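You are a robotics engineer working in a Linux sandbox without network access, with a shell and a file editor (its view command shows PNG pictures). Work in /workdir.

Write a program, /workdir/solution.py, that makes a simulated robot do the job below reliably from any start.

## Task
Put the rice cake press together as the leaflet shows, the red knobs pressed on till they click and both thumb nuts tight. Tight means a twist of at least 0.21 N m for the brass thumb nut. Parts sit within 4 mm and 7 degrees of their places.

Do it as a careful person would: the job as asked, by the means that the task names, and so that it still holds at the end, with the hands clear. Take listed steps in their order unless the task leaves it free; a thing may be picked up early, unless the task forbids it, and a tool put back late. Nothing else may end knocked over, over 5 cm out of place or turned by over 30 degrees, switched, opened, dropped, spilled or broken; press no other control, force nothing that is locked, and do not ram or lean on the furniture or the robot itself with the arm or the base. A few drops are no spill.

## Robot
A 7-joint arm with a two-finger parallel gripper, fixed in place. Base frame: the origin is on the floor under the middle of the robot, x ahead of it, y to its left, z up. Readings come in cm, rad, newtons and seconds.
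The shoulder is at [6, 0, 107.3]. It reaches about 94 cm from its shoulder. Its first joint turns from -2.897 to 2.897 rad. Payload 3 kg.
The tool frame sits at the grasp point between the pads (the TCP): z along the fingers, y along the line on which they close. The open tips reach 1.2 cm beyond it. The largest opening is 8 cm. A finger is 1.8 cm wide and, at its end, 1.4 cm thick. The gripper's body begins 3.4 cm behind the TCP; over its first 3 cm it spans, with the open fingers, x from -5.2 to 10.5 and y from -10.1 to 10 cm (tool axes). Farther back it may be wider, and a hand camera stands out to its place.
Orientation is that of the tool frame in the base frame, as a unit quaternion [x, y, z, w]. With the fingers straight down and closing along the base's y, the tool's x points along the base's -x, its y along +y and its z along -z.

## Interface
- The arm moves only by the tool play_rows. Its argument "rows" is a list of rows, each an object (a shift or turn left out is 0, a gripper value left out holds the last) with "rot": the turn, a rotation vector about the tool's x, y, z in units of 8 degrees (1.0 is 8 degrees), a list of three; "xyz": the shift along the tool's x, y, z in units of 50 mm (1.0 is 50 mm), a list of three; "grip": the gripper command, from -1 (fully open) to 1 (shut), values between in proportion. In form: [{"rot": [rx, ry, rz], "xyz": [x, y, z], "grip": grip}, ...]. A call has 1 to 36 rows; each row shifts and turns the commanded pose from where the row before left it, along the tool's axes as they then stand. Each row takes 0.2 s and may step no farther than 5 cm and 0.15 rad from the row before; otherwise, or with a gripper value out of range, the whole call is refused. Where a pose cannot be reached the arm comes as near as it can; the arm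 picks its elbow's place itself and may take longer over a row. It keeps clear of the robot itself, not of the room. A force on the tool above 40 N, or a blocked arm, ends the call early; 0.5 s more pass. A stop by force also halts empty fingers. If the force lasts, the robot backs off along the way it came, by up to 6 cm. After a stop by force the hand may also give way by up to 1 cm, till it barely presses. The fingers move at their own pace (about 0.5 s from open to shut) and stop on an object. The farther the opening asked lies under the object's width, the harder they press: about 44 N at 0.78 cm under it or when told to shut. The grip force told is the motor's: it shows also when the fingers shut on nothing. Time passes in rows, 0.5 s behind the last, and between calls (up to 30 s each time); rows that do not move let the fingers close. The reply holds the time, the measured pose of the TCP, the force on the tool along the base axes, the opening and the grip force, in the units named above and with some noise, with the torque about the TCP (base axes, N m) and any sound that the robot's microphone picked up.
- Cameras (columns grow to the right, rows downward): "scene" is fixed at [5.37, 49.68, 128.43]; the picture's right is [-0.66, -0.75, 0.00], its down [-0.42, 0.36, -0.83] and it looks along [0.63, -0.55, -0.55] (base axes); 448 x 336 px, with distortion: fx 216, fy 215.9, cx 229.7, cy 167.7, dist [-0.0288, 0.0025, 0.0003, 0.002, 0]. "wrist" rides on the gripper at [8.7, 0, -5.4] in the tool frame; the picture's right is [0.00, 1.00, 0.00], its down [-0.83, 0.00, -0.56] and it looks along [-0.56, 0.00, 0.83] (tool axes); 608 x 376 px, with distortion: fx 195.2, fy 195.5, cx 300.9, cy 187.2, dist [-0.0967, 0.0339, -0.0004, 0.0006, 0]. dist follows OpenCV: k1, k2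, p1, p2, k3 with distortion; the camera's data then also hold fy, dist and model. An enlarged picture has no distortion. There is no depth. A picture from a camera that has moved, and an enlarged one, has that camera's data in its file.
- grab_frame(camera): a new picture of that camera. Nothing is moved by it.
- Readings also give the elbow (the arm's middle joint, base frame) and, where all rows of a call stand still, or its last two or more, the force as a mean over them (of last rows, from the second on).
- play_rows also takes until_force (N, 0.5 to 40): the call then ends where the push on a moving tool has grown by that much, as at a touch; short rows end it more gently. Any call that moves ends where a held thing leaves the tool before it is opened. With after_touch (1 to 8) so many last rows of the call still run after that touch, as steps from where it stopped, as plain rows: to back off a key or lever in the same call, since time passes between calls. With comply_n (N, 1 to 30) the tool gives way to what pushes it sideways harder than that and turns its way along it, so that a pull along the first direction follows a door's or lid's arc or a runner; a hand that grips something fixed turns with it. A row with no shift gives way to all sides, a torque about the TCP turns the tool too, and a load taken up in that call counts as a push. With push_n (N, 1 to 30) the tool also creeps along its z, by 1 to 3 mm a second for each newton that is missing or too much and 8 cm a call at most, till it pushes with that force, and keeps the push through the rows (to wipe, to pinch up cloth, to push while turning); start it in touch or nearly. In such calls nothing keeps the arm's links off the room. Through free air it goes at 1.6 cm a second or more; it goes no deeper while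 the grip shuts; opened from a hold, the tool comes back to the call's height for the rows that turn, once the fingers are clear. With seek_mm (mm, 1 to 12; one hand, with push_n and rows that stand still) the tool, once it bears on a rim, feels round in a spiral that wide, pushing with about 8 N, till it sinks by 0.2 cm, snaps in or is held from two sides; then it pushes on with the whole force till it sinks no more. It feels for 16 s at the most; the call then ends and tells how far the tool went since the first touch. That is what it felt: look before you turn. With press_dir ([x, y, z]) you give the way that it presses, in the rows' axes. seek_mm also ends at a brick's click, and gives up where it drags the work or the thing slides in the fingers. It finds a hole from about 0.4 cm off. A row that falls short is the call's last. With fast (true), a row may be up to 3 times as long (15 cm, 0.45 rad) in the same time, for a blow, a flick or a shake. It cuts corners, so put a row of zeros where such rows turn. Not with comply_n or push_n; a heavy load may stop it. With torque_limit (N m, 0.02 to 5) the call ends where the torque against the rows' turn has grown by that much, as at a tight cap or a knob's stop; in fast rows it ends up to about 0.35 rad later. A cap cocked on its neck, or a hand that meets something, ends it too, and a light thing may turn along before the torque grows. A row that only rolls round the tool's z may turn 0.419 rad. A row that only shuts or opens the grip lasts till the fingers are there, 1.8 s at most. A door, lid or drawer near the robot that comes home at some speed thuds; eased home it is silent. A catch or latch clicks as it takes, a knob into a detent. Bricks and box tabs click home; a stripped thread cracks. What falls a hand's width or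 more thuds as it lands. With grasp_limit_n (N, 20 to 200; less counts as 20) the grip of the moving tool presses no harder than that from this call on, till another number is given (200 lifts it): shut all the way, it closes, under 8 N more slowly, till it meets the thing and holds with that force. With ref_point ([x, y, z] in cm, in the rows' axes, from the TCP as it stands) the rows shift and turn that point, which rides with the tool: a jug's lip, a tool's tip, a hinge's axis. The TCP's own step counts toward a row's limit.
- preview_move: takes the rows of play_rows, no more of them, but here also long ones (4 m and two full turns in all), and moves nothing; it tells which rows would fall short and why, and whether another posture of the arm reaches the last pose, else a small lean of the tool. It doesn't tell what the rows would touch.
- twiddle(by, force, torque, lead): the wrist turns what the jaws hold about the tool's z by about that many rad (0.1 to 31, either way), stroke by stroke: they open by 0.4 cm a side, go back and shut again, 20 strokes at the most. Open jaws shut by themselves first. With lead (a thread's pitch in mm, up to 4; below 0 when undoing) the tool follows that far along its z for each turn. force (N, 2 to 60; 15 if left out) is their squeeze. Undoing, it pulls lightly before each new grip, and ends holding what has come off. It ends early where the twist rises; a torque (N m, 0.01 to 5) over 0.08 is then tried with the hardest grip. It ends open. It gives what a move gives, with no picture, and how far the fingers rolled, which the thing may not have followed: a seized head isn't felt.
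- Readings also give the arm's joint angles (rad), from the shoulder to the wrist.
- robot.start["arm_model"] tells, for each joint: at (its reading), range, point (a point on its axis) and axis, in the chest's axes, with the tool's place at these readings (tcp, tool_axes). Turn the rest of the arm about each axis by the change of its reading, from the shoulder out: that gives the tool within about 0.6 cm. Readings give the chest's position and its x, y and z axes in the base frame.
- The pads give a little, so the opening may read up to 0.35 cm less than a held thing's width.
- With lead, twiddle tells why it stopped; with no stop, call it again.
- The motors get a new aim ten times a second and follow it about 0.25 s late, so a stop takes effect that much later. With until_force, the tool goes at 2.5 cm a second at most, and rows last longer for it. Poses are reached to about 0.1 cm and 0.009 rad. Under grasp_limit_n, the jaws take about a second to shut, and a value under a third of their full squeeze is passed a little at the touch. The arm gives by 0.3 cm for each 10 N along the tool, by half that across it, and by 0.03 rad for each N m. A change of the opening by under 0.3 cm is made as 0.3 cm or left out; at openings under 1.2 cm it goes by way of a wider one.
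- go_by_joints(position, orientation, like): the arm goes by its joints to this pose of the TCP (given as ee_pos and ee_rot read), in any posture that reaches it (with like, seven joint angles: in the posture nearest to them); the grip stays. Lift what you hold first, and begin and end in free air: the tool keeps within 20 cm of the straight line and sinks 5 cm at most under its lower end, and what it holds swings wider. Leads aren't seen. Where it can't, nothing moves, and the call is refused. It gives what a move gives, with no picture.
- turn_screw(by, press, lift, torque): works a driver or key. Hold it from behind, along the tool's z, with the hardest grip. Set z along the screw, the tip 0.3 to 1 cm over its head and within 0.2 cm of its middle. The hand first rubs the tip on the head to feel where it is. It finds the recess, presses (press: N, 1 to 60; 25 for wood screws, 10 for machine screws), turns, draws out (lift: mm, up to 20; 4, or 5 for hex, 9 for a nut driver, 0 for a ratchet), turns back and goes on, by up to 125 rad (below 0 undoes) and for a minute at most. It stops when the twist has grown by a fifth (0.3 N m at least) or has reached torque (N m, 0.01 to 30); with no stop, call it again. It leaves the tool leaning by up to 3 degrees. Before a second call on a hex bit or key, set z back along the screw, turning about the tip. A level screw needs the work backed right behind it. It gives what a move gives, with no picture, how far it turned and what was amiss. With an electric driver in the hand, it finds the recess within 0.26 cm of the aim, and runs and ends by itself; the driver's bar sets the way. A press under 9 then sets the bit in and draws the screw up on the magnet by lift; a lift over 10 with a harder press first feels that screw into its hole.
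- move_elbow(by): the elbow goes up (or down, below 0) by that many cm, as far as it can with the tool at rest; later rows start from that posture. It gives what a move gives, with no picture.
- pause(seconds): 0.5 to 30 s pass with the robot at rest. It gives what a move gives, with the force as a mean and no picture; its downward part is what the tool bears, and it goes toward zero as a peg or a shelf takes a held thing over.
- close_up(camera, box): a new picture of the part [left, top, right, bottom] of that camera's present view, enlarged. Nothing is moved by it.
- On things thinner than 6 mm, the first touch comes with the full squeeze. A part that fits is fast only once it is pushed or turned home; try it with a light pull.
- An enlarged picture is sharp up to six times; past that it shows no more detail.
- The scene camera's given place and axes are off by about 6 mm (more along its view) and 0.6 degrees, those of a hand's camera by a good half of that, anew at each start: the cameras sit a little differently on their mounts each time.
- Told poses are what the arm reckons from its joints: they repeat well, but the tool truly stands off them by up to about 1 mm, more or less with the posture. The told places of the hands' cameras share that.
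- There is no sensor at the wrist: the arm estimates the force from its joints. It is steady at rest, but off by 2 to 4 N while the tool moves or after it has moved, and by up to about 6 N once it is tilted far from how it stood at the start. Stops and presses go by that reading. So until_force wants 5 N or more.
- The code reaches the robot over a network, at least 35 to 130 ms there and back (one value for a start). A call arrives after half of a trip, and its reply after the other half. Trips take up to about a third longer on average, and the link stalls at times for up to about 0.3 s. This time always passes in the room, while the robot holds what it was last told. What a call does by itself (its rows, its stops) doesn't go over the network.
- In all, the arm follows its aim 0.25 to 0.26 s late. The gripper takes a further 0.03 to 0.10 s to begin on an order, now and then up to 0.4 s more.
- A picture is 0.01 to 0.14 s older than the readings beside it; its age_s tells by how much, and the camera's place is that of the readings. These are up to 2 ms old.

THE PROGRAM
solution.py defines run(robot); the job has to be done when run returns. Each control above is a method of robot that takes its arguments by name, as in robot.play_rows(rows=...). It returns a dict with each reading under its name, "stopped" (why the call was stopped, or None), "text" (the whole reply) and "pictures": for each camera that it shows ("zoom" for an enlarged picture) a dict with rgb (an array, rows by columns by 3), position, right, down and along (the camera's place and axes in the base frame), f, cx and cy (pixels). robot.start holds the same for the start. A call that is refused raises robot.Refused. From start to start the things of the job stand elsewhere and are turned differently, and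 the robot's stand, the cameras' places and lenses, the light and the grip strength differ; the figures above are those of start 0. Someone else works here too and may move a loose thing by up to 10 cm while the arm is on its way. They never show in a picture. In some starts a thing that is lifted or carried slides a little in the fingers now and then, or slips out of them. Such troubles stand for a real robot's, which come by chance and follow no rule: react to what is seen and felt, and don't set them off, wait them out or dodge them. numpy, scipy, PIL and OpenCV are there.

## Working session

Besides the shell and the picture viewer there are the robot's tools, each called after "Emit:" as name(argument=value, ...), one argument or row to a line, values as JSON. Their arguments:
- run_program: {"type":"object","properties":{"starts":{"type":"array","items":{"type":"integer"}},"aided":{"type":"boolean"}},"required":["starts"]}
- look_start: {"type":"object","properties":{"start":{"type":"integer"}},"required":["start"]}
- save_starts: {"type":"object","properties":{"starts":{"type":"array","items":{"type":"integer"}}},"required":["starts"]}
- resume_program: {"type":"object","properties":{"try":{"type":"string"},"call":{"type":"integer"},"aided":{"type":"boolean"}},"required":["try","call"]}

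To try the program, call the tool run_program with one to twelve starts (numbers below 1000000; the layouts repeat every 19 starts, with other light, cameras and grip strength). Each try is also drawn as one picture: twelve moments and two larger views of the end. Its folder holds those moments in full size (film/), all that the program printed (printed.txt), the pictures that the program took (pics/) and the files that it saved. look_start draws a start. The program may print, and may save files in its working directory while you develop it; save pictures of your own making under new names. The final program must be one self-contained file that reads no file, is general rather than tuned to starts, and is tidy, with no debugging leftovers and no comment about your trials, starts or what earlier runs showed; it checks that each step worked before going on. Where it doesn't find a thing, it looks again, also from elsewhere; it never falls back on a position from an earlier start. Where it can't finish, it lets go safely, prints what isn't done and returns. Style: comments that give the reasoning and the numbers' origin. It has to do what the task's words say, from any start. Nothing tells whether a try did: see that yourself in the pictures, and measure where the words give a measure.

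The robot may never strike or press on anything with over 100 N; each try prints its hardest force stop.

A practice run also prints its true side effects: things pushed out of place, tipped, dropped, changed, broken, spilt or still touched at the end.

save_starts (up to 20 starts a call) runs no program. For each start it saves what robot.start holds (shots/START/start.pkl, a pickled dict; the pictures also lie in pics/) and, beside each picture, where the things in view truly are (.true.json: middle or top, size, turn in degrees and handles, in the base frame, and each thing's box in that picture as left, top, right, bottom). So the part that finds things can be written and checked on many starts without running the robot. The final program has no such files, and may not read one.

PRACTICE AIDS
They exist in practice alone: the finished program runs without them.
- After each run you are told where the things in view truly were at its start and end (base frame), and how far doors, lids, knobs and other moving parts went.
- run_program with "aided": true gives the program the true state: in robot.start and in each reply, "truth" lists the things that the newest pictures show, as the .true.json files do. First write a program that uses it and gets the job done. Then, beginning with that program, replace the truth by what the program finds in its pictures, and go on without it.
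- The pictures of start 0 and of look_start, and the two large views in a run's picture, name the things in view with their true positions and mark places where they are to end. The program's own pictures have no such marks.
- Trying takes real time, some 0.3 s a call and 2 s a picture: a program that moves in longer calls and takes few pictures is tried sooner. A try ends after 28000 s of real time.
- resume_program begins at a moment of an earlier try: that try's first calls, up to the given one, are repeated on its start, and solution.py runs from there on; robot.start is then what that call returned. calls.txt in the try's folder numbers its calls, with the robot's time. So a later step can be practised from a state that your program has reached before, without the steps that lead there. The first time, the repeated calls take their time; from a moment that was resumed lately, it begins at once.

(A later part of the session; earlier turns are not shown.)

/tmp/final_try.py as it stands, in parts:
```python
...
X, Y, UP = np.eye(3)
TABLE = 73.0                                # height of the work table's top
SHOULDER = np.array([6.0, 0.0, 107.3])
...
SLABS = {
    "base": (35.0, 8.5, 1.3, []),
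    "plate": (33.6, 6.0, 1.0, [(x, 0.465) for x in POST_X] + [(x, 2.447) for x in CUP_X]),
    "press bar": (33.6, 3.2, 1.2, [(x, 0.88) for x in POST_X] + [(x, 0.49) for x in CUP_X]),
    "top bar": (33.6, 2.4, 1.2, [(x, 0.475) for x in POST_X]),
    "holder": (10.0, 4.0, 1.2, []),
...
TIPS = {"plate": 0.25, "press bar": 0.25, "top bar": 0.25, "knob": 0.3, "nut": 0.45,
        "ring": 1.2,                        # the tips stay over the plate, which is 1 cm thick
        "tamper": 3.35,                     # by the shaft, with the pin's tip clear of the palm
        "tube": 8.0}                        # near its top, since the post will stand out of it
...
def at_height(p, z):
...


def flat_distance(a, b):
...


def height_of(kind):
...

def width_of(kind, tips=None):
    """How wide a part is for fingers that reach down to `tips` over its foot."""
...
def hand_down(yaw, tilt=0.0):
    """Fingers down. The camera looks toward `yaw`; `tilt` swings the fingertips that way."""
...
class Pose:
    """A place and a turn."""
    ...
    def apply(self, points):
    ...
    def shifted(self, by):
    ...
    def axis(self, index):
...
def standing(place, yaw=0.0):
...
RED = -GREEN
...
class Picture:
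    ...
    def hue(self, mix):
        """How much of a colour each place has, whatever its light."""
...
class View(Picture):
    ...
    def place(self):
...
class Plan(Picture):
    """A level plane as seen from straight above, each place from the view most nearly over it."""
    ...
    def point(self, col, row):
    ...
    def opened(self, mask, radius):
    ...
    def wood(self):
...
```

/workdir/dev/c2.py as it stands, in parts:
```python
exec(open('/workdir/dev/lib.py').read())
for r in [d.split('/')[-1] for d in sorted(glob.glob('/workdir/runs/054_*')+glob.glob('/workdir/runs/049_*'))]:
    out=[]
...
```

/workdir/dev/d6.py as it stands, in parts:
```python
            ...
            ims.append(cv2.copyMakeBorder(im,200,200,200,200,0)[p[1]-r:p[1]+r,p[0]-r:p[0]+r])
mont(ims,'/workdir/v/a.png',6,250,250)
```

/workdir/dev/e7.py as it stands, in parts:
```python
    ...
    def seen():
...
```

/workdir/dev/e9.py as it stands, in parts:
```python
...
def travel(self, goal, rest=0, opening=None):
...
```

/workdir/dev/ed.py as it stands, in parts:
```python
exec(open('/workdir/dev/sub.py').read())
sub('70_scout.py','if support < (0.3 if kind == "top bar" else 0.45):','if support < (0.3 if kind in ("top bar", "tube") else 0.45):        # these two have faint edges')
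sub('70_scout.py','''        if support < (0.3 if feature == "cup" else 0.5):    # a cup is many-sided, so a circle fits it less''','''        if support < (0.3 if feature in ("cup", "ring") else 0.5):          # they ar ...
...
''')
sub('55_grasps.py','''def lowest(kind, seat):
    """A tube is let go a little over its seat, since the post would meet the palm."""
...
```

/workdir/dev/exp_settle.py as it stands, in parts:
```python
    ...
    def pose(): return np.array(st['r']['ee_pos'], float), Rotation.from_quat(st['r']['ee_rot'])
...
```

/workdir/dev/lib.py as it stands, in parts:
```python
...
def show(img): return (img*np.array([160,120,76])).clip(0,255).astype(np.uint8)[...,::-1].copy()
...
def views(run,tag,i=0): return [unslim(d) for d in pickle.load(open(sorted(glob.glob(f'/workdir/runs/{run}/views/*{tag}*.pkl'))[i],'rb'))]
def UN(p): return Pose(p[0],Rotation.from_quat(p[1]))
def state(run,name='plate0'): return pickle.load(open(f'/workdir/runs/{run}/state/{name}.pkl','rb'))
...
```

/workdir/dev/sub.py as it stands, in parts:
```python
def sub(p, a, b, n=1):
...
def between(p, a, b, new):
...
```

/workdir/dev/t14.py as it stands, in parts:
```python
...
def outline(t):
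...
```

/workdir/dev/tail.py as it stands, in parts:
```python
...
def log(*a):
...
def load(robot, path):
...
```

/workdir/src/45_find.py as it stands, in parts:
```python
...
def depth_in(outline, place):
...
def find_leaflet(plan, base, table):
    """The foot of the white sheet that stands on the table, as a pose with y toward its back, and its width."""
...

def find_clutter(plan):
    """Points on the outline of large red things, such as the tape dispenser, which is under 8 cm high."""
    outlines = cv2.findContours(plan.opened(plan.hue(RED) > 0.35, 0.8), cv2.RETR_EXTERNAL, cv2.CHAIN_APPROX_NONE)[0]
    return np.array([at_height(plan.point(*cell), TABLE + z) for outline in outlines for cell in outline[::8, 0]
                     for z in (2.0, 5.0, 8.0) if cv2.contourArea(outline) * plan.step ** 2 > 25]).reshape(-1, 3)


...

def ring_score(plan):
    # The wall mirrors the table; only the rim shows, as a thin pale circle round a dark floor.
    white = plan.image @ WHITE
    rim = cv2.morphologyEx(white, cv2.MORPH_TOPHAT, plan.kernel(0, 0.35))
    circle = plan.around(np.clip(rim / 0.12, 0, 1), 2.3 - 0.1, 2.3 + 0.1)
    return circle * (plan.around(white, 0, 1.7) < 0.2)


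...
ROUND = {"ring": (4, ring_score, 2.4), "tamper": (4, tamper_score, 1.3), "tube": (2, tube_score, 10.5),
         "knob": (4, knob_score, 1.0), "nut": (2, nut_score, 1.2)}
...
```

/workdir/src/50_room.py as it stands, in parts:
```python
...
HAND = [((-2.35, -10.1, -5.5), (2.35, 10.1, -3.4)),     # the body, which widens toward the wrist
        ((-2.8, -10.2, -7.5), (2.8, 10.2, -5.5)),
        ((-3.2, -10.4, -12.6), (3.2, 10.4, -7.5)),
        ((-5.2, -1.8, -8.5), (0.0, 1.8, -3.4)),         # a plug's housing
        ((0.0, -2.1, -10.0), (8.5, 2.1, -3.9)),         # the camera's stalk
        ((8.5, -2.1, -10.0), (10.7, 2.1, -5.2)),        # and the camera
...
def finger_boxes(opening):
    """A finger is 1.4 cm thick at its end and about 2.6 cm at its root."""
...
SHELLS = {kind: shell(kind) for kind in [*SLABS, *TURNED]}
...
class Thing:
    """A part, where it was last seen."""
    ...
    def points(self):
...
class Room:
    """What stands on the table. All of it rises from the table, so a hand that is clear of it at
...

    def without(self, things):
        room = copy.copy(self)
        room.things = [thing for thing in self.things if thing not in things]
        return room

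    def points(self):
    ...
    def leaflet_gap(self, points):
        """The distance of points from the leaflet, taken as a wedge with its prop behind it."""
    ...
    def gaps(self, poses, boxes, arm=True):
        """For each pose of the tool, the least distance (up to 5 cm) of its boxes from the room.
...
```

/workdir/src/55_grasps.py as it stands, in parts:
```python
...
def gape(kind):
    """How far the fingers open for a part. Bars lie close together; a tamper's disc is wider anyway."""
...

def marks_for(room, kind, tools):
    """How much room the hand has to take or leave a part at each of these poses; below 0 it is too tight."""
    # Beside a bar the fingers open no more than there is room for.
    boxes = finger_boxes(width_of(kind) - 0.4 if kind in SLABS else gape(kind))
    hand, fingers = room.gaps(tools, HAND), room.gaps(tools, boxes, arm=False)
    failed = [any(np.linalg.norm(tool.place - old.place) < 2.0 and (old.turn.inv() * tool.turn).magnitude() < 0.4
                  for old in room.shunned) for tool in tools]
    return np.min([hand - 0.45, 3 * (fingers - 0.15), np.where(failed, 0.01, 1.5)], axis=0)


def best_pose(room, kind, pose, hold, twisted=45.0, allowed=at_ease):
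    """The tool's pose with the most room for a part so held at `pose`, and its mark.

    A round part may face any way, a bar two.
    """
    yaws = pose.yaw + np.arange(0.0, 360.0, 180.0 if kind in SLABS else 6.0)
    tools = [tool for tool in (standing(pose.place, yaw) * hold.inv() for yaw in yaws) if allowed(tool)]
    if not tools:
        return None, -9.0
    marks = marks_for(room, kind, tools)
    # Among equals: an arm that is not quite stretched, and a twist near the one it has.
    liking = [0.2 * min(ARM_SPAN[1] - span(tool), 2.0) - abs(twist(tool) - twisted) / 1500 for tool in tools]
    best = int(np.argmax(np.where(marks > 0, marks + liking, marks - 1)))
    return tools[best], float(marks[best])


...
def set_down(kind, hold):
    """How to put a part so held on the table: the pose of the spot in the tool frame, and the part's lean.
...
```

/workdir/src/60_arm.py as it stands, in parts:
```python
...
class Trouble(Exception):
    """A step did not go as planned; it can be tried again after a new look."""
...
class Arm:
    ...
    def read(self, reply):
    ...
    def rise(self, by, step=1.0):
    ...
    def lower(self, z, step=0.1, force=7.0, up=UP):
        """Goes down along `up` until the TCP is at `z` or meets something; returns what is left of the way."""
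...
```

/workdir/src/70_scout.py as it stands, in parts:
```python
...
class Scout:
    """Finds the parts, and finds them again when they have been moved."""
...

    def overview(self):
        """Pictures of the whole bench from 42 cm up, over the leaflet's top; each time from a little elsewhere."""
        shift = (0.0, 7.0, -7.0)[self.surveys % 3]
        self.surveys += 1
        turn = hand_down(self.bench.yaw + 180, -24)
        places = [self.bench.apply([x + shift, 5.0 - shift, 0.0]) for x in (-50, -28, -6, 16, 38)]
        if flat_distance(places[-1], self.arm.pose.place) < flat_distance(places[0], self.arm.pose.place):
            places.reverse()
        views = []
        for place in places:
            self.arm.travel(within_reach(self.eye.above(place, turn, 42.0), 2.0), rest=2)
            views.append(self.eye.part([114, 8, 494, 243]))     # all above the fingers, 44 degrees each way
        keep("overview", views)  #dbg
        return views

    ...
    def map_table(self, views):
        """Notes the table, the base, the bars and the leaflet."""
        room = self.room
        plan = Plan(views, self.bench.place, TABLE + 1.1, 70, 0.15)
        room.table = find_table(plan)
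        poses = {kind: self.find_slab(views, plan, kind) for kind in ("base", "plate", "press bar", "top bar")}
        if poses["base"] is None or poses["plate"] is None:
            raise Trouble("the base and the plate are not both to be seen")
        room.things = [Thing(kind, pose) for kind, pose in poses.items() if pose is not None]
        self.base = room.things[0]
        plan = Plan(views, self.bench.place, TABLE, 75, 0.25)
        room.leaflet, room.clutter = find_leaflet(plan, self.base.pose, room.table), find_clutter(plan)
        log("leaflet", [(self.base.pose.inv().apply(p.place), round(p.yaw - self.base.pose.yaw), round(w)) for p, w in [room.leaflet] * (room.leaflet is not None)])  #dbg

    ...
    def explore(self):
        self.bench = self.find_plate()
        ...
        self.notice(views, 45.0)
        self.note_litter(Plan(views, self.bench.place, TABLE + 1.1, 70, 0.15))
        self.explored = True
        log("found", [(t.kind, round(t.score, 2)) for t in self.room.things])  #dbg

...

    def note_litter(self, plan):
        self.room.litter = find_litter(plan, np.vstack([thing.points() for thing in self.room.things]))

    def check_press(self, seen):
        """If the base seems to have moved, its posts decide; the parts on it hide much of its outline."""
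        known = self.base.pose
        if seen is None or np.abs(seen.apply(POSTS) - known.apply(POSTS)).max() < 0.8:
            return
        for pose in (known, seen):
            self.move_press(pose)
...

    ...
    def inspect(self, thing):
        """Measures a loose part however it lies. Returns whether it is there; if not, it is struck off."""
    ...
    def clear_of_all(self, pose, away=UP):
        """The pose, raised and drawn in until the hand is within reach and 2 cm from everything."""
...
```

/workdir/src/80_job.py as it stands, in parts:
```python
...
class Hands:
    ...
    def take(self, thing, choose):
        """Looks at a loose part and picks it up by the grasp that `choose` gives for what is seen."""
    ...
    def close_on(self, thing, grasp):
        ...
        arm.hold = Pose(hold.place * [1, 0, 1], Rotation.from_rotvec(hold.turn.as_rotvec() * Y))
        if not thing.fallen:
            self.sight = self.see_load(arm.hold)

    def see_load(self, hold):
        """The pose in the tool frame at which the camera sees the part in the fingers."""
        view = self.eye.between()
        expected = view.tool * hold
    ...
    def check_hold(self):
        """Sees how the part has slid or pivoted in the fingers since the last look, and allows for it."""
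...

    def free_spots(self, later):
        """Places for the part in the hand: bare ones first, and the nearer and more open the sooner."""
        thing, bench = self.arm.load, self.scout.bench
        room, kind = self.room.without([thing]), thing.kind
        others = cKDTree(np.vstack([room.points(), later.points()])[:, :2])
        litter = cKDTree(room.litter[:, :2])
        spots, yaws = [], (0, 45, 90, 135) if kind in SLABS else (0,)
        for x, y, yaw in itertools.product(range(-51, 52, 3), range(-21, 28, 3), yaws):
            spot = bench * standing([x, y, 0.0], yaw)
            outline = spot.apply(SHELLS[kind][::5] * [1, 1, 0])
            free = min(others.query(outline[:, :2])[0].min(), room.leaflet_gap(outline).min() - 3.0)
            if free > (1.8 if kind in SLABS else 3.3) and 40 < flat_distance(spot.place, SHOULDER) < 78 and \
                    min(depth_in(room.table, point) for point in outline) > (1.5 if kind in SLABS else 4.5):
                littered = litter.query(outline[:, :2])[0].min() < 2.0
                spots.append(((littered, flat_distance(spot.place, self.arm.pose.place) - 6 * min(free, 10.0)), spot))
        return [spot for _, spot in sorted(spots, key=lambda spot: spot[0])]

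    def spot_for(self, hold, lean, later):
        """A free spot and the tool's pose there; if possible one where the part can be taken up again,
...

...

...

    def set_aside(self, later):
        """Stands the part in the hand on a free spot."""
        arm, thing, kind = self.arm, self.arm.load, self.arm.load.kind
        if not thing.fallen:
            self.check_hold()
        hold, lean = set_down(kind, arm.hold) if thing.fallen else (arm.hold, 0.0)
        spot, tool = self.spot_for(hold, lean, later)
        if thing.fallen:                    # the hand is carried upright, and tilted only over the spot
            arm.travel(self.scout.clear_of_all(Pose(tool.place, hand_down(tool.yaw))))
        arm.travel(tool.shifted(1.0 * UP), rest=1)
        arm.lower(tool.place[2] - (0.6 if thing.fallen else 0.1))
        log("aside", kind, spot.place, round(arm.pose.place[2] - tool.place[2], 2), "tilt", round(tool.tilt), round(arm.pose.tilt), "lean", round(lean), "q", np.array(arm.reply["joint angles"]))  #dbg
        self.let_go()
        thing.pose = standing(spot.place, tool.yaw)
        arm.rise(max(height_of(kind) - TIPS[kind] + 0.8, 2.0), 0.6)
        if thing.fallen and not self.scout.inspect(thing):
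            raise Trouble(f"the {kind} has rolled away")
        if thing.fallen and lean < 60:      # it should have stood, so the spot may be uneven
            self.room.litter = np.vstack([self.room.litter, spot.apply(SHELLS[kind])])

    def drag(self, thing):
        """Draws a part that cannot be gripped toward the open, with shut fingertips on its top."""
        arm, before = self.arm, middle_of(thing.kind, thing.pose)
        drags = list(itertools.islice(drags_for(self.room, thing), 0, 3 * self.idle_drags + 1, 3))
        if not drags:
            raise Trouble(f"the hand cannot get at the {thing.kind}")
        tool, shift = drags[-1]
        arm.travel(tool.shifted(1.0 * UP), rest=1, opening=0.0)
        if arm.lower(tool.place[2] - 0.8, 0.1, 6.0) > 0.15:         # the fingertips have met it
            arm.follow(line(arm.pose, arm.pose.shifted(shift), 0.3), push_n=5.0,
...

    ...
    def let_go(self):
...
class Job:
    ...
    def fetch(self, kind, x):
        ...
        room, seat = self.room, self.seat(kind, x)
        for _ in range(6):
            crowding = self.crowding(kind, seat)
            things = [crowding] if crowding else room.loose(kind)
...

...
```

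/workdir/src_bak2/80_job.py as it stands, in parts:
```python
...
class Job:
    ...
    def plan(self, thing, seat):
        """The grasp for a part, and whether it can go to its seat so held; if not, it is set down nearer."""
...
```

```bash
cd /workdir; cat > /tmp/ed1.py <<'E'
exec(open('/workdir/dev/sub.py').read())
between('45_find.py','def find_clutter(plan):','def ring_score(plan):','''def find_strange(plan, known):
    """Places where the table is not bare, other than next to the `known` points."""
    places = plan.points[::5, ::5][plan.opened(plan.seen & ~plan.wood(), 0.4)[::5, ::5] > 0]
    return places[cKDTree(known[:, :2]).query(places[:, :2])[0] > 3.0]


def find_clutter(plan, strange, table):
    """Points on the tape dispenser, which is under 8 cm high: large red patches, and what is strange near them."""
    outlines = cv2.findContours(plan.opened(plan.hue(RED) > 0.35, 0.8), cv2.RETR_EXTERNAL, cv2.CHAIN_APPROX_NONE)[0]
    red = np.array([plan.point(*cell) for outline in outlines for cell in outline[::12, 0]
                    if cv2.contourArea(outline) * plan.step ** 2 > 25]).reshape(-1, 3)
    near = [place for place in strange[cKDTree(red).query(strange)[0] < 13.0][::2] if depth_in(table, place) > 1.5]
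    return np.array([at_height(place, TABLE + z) for place in [*red, *near] for z in (2.0, 5.0, 8.0)]).reshape(-1, 3)


''')
sub('70_scout.py','''        plan = Plan(views, self.bench.place, TABLE, 75, 0.25)
        room.leaflet, room.clutter = find_leaflet(plan, self.base.pose, room.table), find_clutter(plan)
''','''        room.leaflet = find_leaflet(Plan(views, self.bench.place, TABLE, 75, 0.25), self.base.pose, room.table)
''')
sub('70_scout.py','''        self.note_litter(Plan(views, self.bench.place, TABLE + 1.1, 70, 0.15))
        self.explored = True
''','''        plan = Plan(views, self.bench.place, TABLE + 1.1, 70, 0.15)
        self.room.clutter = find_clutter(plan, self.note_litter(plan), self.room.table)
        self.explored = True
''')
between('70_scout.py','    def note_litter(self, plan):','    def check_press(self, seen):','''    def note_litter(self, plan):
        """Notes where nothing should be set down: on strange things, whose places it returns, or so near
        the pictures' rim that the hand would reach out of them."""
        strange = find_strange(plan, np.vstack([thing.points() for thing in self.room.things]))
        rim = plan.seen & (ndimage.distance_transform_edt(plan.seen) * plan.step < 8.0)
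        self.room.litter = np.vstack([strange, plan.points[::10, ::10][rim[::10, ::10]]])
        return strange

''')
E
cat dev/sub.py; python3 /tmp/ed1.py; grep -n "litter" src/*.py dev/tail.py dev/sim.py
```

```text
def sub(p, a, b, n=1):
    s=open('/workdir/src/'+p).read(); assert s.count(a)>=1, (p,a); assert n!=1 or s.count(a)==1,(p,a,s.count(a)); open('/workdir/src/'+p,'w').write(s.replace(a,b))
def between(p, a, b, new):
    s=open('/workdir/src/'+p).read(); i=s.index(a); j=s.index(b,i) if b else len(s); open('/workdir/src/'+p,'w').write(s[:i]+new+s[j:])
src/50_room.py:126:        self.litter = np.zeros((0, 3))      # places where nothing should be set down
src/70_scout.py:98:        self.room.clutter = find_clutter(plan, self.note_litter(plan), self.room.table)
src/70_scout.py:123:        self.note_litter(plan)
src/70_scout.py:125:    def note_litter(self, plan):
src/70_scout.py:130:        self.room.litter = np.vstack([strange, plan.points[::10, ::10][rim[::10, ::10]]])
src/80_job.py:89:        litter = cKDTree(room.litter[:, :2])
src/80_job.py:97:                littered = litter.query(outline[:, :2])[0].min() < 2.0
src/80_job.py:98:                spots.append(((littered, flat_distance(spot.place, self.arm.pose.place) - 6 * min(free, 10.0)), spot))
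src/80_job.py:142:            self.room.litter = np.vstack([self.room.litter, spot.apply(SHELLS[kind])])
```

```bash
cd /workdir; cat > /tmp/ed2.py <<'E'
exec(open('/workdir/dev/sub.py').read())
between('80_job.py','    def free_spots(self, later):','    def spot_for(self','''    def free_spots(self, later):
        """Places for the part in the hand: the barest first, then the nearer and more open the sooner."""
        thing, bench = self.arm.load, self.scout.bench
        room, kind = self.room.without([thing]), thing.kind
        others, litter = cKDTree(np.vstack([room.points(), later.points()])[:, :2]), cKDTree(room.litter[:, :2])
        footprint = np.unique(SHELLS[kind] * [1, 1, 0], axis=0)
        spots, yaws = [], (0, 45, 90, 135) if kind in SLABS else (0,)
        for x, y, yaw in itertools.product(range(-51, 52, 3), range(-21, 28, 3), yaws):
            spot = bench * standing([x, y, 0.0], yaw)
            covered = spot.apply(footprint)
            free = min(others.query(covered[:, :2])[0].min(), room.leaflet_gap(covered).min() - 3.0)
            if free > (1.8 if kind in SLABS else 3.3) and 40 < flat_distance(spot.place, SHOULDER) < 78 and \\
                    min(depth_in(room.table, point) for point in covered) > (1.5 if kind in SLABS else 4.5):
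                littered = litter.query_ball_point(covered[:, :2], 2.0, return_length=True).sum()
                spots.append(((littered, flat_distance(spot.place, self.arm.pose.place) - 6 * min(free, 10.0)), spot))
        return [spot for _, spot in sorted(spots, key=lambda spot: spot[0])]

''')
between('80_job.py','    def set_aside(self, later):','    def drag(self, thing):','''    def set_aside(self, later):
        """Stands the part in the hand on a free spot."""
        arm, thing, kind = self.arm, self.arm.load, self.arm.load.kind
        hold, lean = arm.hold, 0.0
        if not thing.fallen:
            self.check_hold()
            hold = arm.hold
        elif kind in SLABS:                 # what it lay on may have been hidden under it
            self.room.avoid(thing)
        else:
            hold, lean = set_down(kind, hold)
        spot, tool = self.spot_for(hold, lean, later)
        if thing.fallen:                    # the hand is carried upright, and tilted only over the spot
            arm.travel(self.scout.clear_of_all(Pose(tool.place, hand_down(tool.yaw))))
        arm.travel(tool.shifted((2.6 if kind in SLABS else 1.0) * UP), rest=1)
        arm.lower(tool.place[2] - (0.6 if thing.fallen else 0.1))
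        log("aside", kind, spot.place, round(spot.yaw), round(arm.pose.place[2] - tool.place[2], 2), "tilt", round(tool.tilt), round(arm.pose.tilt), "lean", lean, "q", np.array(arm.reply["joint angles"]))  #dbg
        if arm.pose.place[2] > tool.place[2] + 0.85:
            self.room.avoid(Thing(kind, spot))
            raise Trouble(f"the {kind} met something over its spot")
        self.let_go()
        thing.pose = standing(spot.place, tool.yaw)
        arm.rise(max(height_of(kind) - TIPS[kind] + 0.8, 2.0), 0.6)
        if thing.fallen and not self.scout.inspect(thing):
            raise Trouble(f"the {kind} has rolled away")
        if thing.fallen and lean < 60:      # it should have stood, so the spot may be uneven
            self.room.avoid(Thing(kind, spot))

''')
sub('80_job.py','''        hold, lean = arm.hold, 0.0
        if not thing.fallen:
            self.check_hold()
            hold = arm.hold
        elif kind in SLABS:                 # what it lay on may have been hidden under it
            self.room.avoid(thing)
        else:
            hold, lean = set_down(kind, hold)
''','''        if not thing.fallen:
            self.check_hold()
        elif kind in SLABS:                 # what it lay on may have been hidden under it
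            self.room.avoid(thing)
        hold, lean = set_down(kind, arm.hold) if thing.fallen and kind in ROUND else (arm.hold, 0.0)
''')
sub('50_room.py','''    def without(self, things):''','''    def avoid(self, thing):
        """Notes that nothing should be set down where this thing is."""
        self.litter = np.vstack([self.litter, thing.points()])

    def without(self, things):''')
between('55_grasps.py','def marks_for(','def best_pose(','''def marks_for(room, kind, tools):
    """How much room the hand has to take or leave a part at each of these poses; below 0 it is too tight.

    A pose is the last choice after one failure there, and none after two; the hand is alike from both sides.
    """
    # Beside a bar the fingers open no more than there is room for.
    boxes = finger_boxes(width_of(kind) + 0.1 if kind in SLABS else gape(kind))
    hand, fingers = room.gaps(tools, HAND), room.gaps(tools, boxes, arm=False)
    failures = [sum(np.linalg.norm(tool.place - old.place) < 2.0 and abs(tool.axis(1) @ old.axis(1)) > 0.92 and
                    tool.axis(2) @ old.axis(2) > 0.92 for old in room.shunned) for tool in tools]
    return np.min([hand - 0.45, 3 * (fingers - 0.15), np.take([1.5, 0.01, -1.0], failures, mode="clip")], axis=0)


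''')
E
python3 /tmp/ed2.py; grep -n "shunned" src/*.py; grep -n "near\[:, 2\].max() - tips" src/80_job.py
```

```text
src/50_room.py:128:        self.shunned = []                   # poses of the tool at which a grasp has failed
src/55_grasps.py:44:                    tool.axis(2) @ old.axis(2) > 0.92 for old in room.shunned) for tool in tools]
src/80_job.py:25:        self.room.shunned.append(grasp)     # until it has worked
src/80_job.py:27:        self.room.shunned.pop()
45:        over = grasp.shifted((near[:, 2].max() - tips + 0.5) / up[2] * up)
```

```bash
cd /workdir; cat > /tmp/ed3.py <<'E'
exec(open('/workdir/dev/sub.py').read())
sub('80_job.py','''        over = grasp.shifted((near[:, 2].max() - tips + 0.5) / up[2] * up)
''','''        over = grasp.shifted((max(near[:, 2].max(), TABLE + height_of("base")) - tips + 0.5) / up[2] * up)
''')
E
python3 /tmp/ed3.py
cat > dev/c1.py <<'E'
exec(open('/workdir/dev/lib.py').read())
runs=[d.split('/')[-1] for d in sorted(glob.glob('/workdir/runs/054_*')+glob.glob('/workdir/runs/049_*'))]
ims=[];seen=set()
for r in runs:
    s=int(r.split('start')[1])%19
    if s in seen or s not in (0,1,2,4,6,8,11,13,14): continue
    try: st=state(r); vs=views(r,'overview')
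    except Exception as e: print(r,e); continue
    seen.add(s)
    m=UN(st['mount'])
    for v in vs: v.camera=v.tool*m
    b=UN(st['bench'])
    room=Room(); room.table=st['table']
    for t in st['things']:
        th=Thing(t['kind'],None); th.__dict__.update(t); th.pose=UN(t['pose']); room.things.append(th)
    plan=Plan(vs,b.place,TABLE+1.1,70,0.15)
    sc=Scout(None,None,None,room); t0=time.time()
    cl=find_clutter(plan,sc.note_litter(plan),room.table); print(r,len(cl),len(room.litter),round(time.time()-t0,2))
    im=show(plan.image*.85)
    for p in room.litter: cv2.circle(im,tuple(((p[:2]-plan.corner[:2])/plan.step).astype(int).tolist()),1,(255,255,0),-1)
    for p in cl: cv2.circle(im,tuple(((p[:2]-plan.corner[:2])/plan.step).astype(int).tolist()),3,(255,0,255),-1)
    M=cv2.getRotationMatrix2D((467,467),b.yaw,1.0); im=cv2.resize(cv2.warpAffine(im,M,(934,934))[250:750],None,fx=.62,fy=.62,interpolation=cv2.INTER_AREA)
    cv2.putText(im,r,(5,20),0,.6,(255,255,255),2); ims.append(im)
while len(ims)%3: ims.append(ims[0]*0)
cv2.imwrite('/workdir/v/a.png',np.vstack([np.hstack(ims[i:i+3]) for i in range(0,len(ims),3)]))
E
python3 dev/c1.py
```

```text
049_start19 486 9668 0.07
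049_start20 102 9832 0.09
049_start27 0 9855 0.08
049_start32 270 9608 0.07
054_start21 480 9575 0.07
054_start23 168 10238 0.07
054_start25 228 9319 0.08
054_start30 0 9846 0.07
054_start33 573 9450 0.09
```

View /workdir/v/a.png

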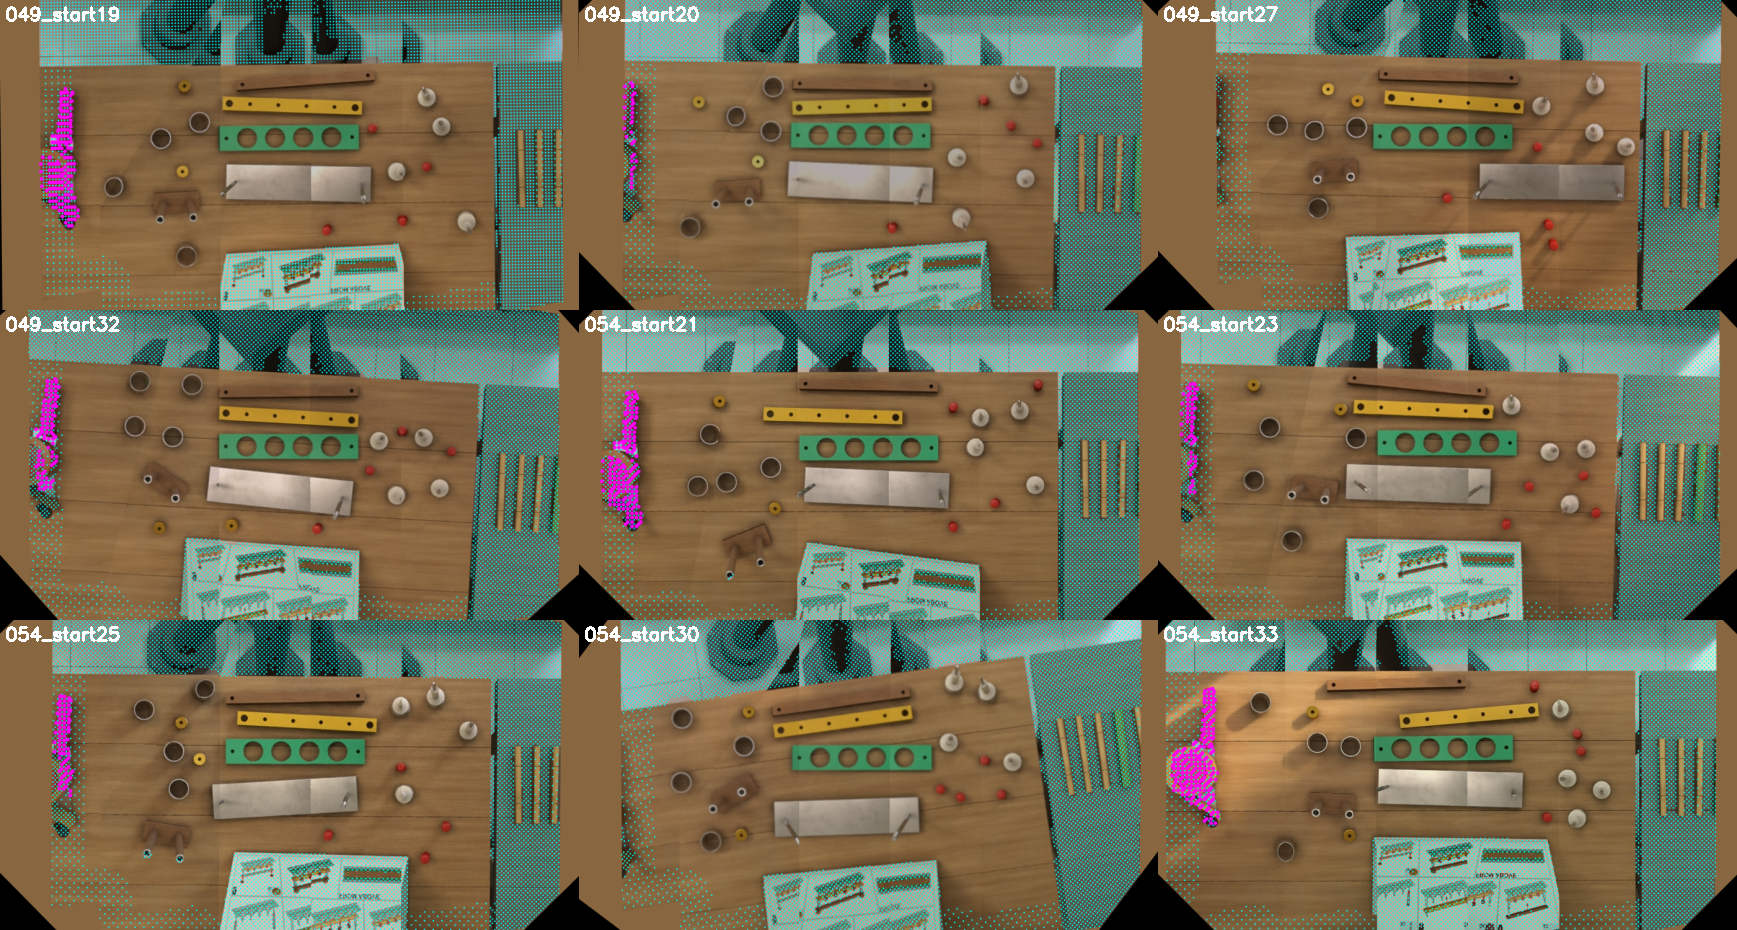

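```bash
cd /workdir; cat > /tmp/ed4.py <<'E'
exec(open('/workdir/dev/sub.py').read())
between('45_find.py','def find_clutter(plan','def ring_score(plan):','''def find_clutter(plan, strange, table):
    """Points on the tape dispenser, which is under 8 cm high: large red patches and what is joined to them."""
    outlines = cv2.findContours(plan.opened(plan.hue(RED) > 0.35, 0.8), cv2.RETR_EXTERNAL, cv2.CHAIN_APPROX_NONE)[0]
    places = red = np.array([plan.point(*cell) for outline in outlines for cell in outline[::12, 0]
                             if cv2.contourArea(outline) * plan.step ** 2 > 25]).reshape(-1, 3)
    strange = strange[[depth_in(table, place) > 1.0 for place in strange]][::2]
    for _ in range(8):
        places = np.vstack([red, strange[cKDTree(places).query(strange)[0] < 4.5]])
    return np.array([at_height(place, TABLE + z) for place in places for z in (2.0, 5.0, 8.0)]).reshape(-1, 3)


''')
E
python3 /tmp/ed4.py; sed -i 's/s not in (0,1,2,4,6,8,11,13,14)/s not in (1,4,6,13,14,2)/' dev/c1.py; python3 dev/c1.py
```

```text
049_start20 159 9832 0.2
049_start32 354 9608 0.09
054_start21 486 9575 0.07
054_start23 249 10238 0.08
054_start25 318 9319 0.08
054_start33 591 9450 0.08
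```

View /workdir/v/a.png

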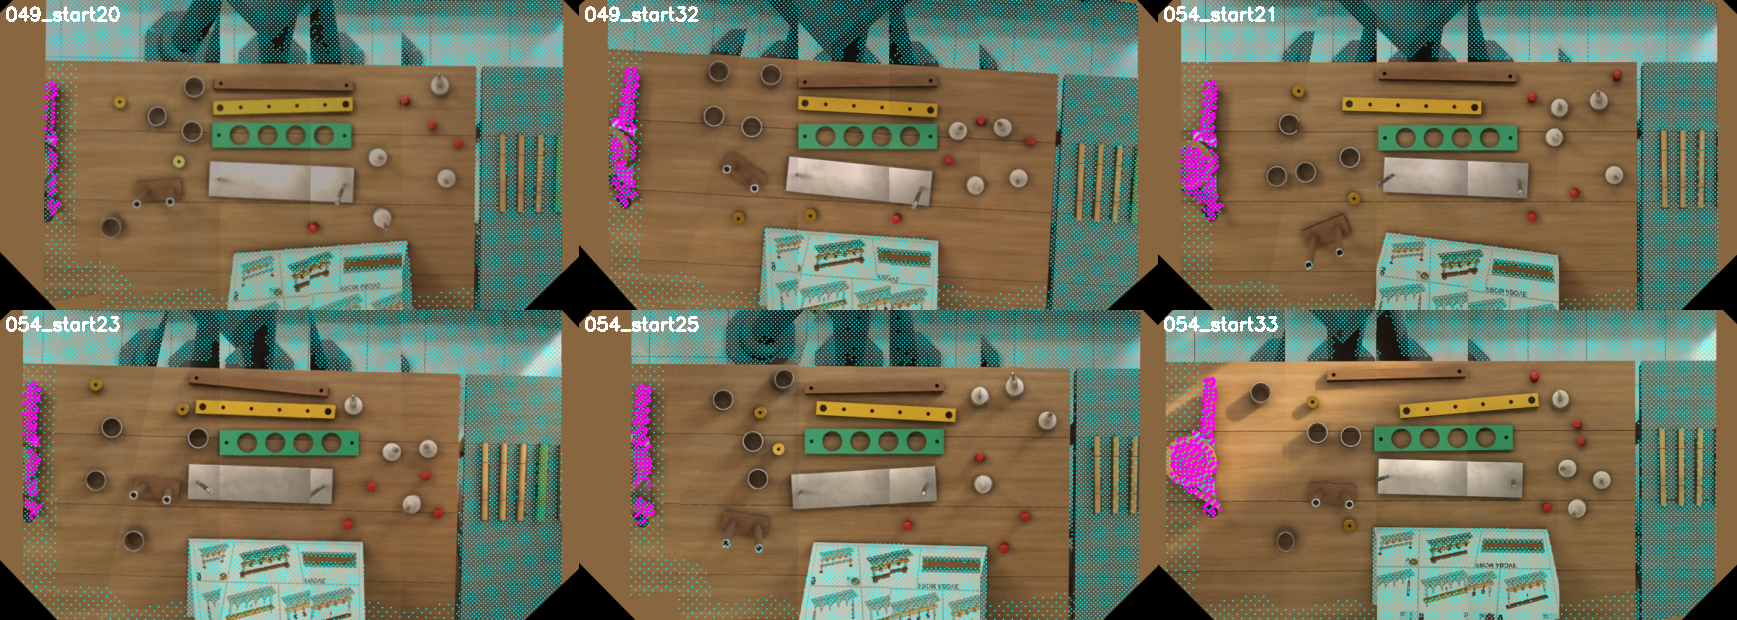

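```bash
cd /workdir; sed -i 's/    for _ in range(8):\n        places/X/' src/45_find.py; python3 - <<'E'
exec(open('/workdir/dev/sub.py').read())
sub('45_find.py','''    for _ in range(8):
        places''','''    for _ in range(6):
        places''')
E
sed -i 's/s not in (1,4,6,13,14,2)/s not in (8,11,4,6,13,1)/' dev/c1.py; python3 dev/c1.py; cd dev; timeout 500 python3 sim.py 0 2 14 2>&1 | tail -20; cd ..; python3 dev/build.py exp=e9 until=ring1
```

```text
049_start20 159 9832 0.09
049_start27 0 9855 0.07
049_start32 354 9608 0.11
054_start23 249 10238 0.11
054_start25 318 9319 0.11
054_start30 0 9846 0.11
0 (ring t0 s71.3 tw131 h1.2 o0.0) (ring t-30 s71.7 tw176 h1.5 o0.6) FAIL ring 10.2: the ring met something over its spot [(array([91., 23.]), 88.1)] 4s
2  7s
14 (tamper t-8 s71.2 tw135 h3.3 o0.0) (tamper t15 s70.7 tw32 h3.3 o0.0) (knob t15 s71.4 tw94 h0.3 o0.0) 10s
```

```bash
cd /workdir; cat dev/sim.py
```

```text
from lib import *
import lib
OUT=[]
def lg(*a):
    if a[0] in ('EARLY','ASIDE for'): OUT.append(a[0].split()[0]+':'+str(a[1]))
    if a[0]=='travel': FL.append(a[-1])
lib.log=lg; lib.log_reply=lambda r:None; FL=[]
def mkjob(st):
    job=Job.__new__(Job); r=job.room=Room()
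    for t in st['things']:
        th=Thing(t['kind'],None); th.__dict__.update(t); th.pose=UN(t['pose']); r.things.append(th)
    r.leaflet=(UN(st['leaflets'][0][0]),st['leaflets'][0][1]); r.clutter=st['clutter']; r.table=st['table']
    arm=job.arm=Arm.__new__(Arm); arm.room=r; arm.load=None; arm.opening=8; arm.pose=Pose(at_height(UN(st['bench']).place,105),hand_down(azimuth(UN(st['bench']).place)+45)); arm.heard=''; arm.reply={'joint angles':[0]*7}
    def travel(goal,rest=0,opening=None):
        arm.route(goal,arm.opening); arm.pose=goal
    arm.travel=travel; arm.lower=lambda *a,**k:0; arm.grip=lambda o:setattr(arm,'opening',o)
    arm.rise=lambda by,step=1:setattr(arm,'pose',arm.pose.shifted(by*UP))
    sc=job.scout=Scout(None,arm,None,r); sc.bench=UN(st['bench']); sc.base=r.things[0]
    h=job.hands=Hands(arm,None,sc); h.check_hold=lambda:None
    def take(thing,choose):
        g=choose(); thing.pose=standing(thing.pose.place,g.yaw); arm.pose=g; arm.load=thing; arm.hold=g.inv()*thing.pose; arm.opening=width_of(thing.kind)
        if abs(g.tilt)>20 or span(g)>70.5 or not at_ease(g): OUT.append('(%s t%d s%.1f tw%d h%.1f o%.1f)'%(thing.kind,round(g.tilt),span(g),twist(g),g.place[2]-tips_under(g.tilt)-73,flat_distance(g.place,thing.pose.place)))
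        arm.rise(2)
    h.take=take
    return job
def sim(st):
    job=mkjob(st); arm=job.arm
    for k in STEPS:
        for x in STEPS[k][0]:
            try:
                job.fetch_early(); job.fetch(k,x)
                tool,mark=best_pose(job.room.without([arm.load]),k,lowest(k,job.seat(k,x)),arm.hold,twist(arm.pose))
                if mark<.1: OUT.append('[seat %s %.2f]'%(k,mark))
                if tool is None: raise Trouble('seat out of reach')
                arm.load.pose=job.seat(k,x); arm.load.fitted=True; arm.load=None; arm.pose=tool.shifted(3*UP)
            except Trouble as e:
                OUT.append('FAIL %s %s: %s %s'%(k,x,e,[(t.pose.place[:2].round(1),round(flat_distance(t.pose.place,SHOULDER),1)) for t in job.room.loose(k)])); return job
    return job
if __name__=='__main__':
    for s in map(int,sys.argv[1:]):
        t0=time.time(); sim(pickle.load(open(f'/workdir/states/{s}.pkl','rb'))); print(s,' '.join(OUT),'%ds'%(time.time()-t0),flush=True); OUT.clear()
```

```bash
cd /workdir; sed -i 's/arm.lower=lambda \*a,\*\*k:0;/arm.lower=lambda z,*a,**k:setattr(arm,"pose",Pose(at_height(arm.pose.place,z),arm.pose.turn)) or 0;/' dev/sim.py; cd dev; timeout 550 python3 sim.py $(seq 0 18) 2>&1 | cut -c1-260
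```

```text
0 (ring t0 s71.3 tw131 h1.2 o0.0) (ring t-30 s71.7 tw176 h1.5 o0.6) (tamper t-45 s71.2 tw179 h5.2 o0.6) (knob t-22 s66.8 tw187 h0.3 o0.0) (knob t28 s71.4 tw56 h0.3 o0.0) 19s
1 (ring t-22 s70.3 tw162 h1.2 o0.0) 12s
2  10s
3 EARLY:knob 9s
4  8s
5 (ring t-30 s70.8 tw162 h1.2 o0.0) 13s
6 EARLY:knob (knob t-8 s71.0 tw173 h0.3 o0.0) (knob t28 s71.4 tw18 h0.3 o0.0) 6s
7 EARLY:nut (nut t15 s69.7 tw-101 h0.5 o0.5) 14s
8 EARLY:knob EARLY:knob (knob t21 s71.5 tw36 h0.3 o0.0) 11s
9 EARLY:knob (knob t-22 s66.8 tw152 h0.3 o0.0) (tamper t34 s71.4 tw34 h5.2 o0.6) (tube t-15 s70.8 tw177 h9.2 o0.0) (tube t-15 s71.0 tw179 h9.2 o0.0) 18s
10 EARLY:knob EARLY:knob (ring t-15 s71.5 tw147 h1.2 o0.0) 7s
11 (ring t-22 s71.7 tw164 h1.2 o1.1) (nut t-30 s71.5 tw121 h0.5 o0.0) 12s
12  5s
13 EARLY:knob EARLY:nut 12s
14 (tamper t-8 s71.2 tw135 h3.3 o0.0) (tamper t15 s70.7 tw32 h3.3 o0.0) (knob t15 s71.4 tw94 h0.3 o0.0) 8s
15 (ring t-30 s70.1 tw137 h1.2 o0.0) (ring t-22 s71.3 tw176 h1.2 o0.0) (tamper t34 s69.8 tw33 h3.3 o0.0) 6s
16 (ring t15 s71.4 tw15 h1.2 o0.0) (knob t-22 s68.7 tw38 h0.3 o0.0) 19s
17 (ring t-30 s70.8 tw157 h1.2 o1.1) 10s
18  6s
```

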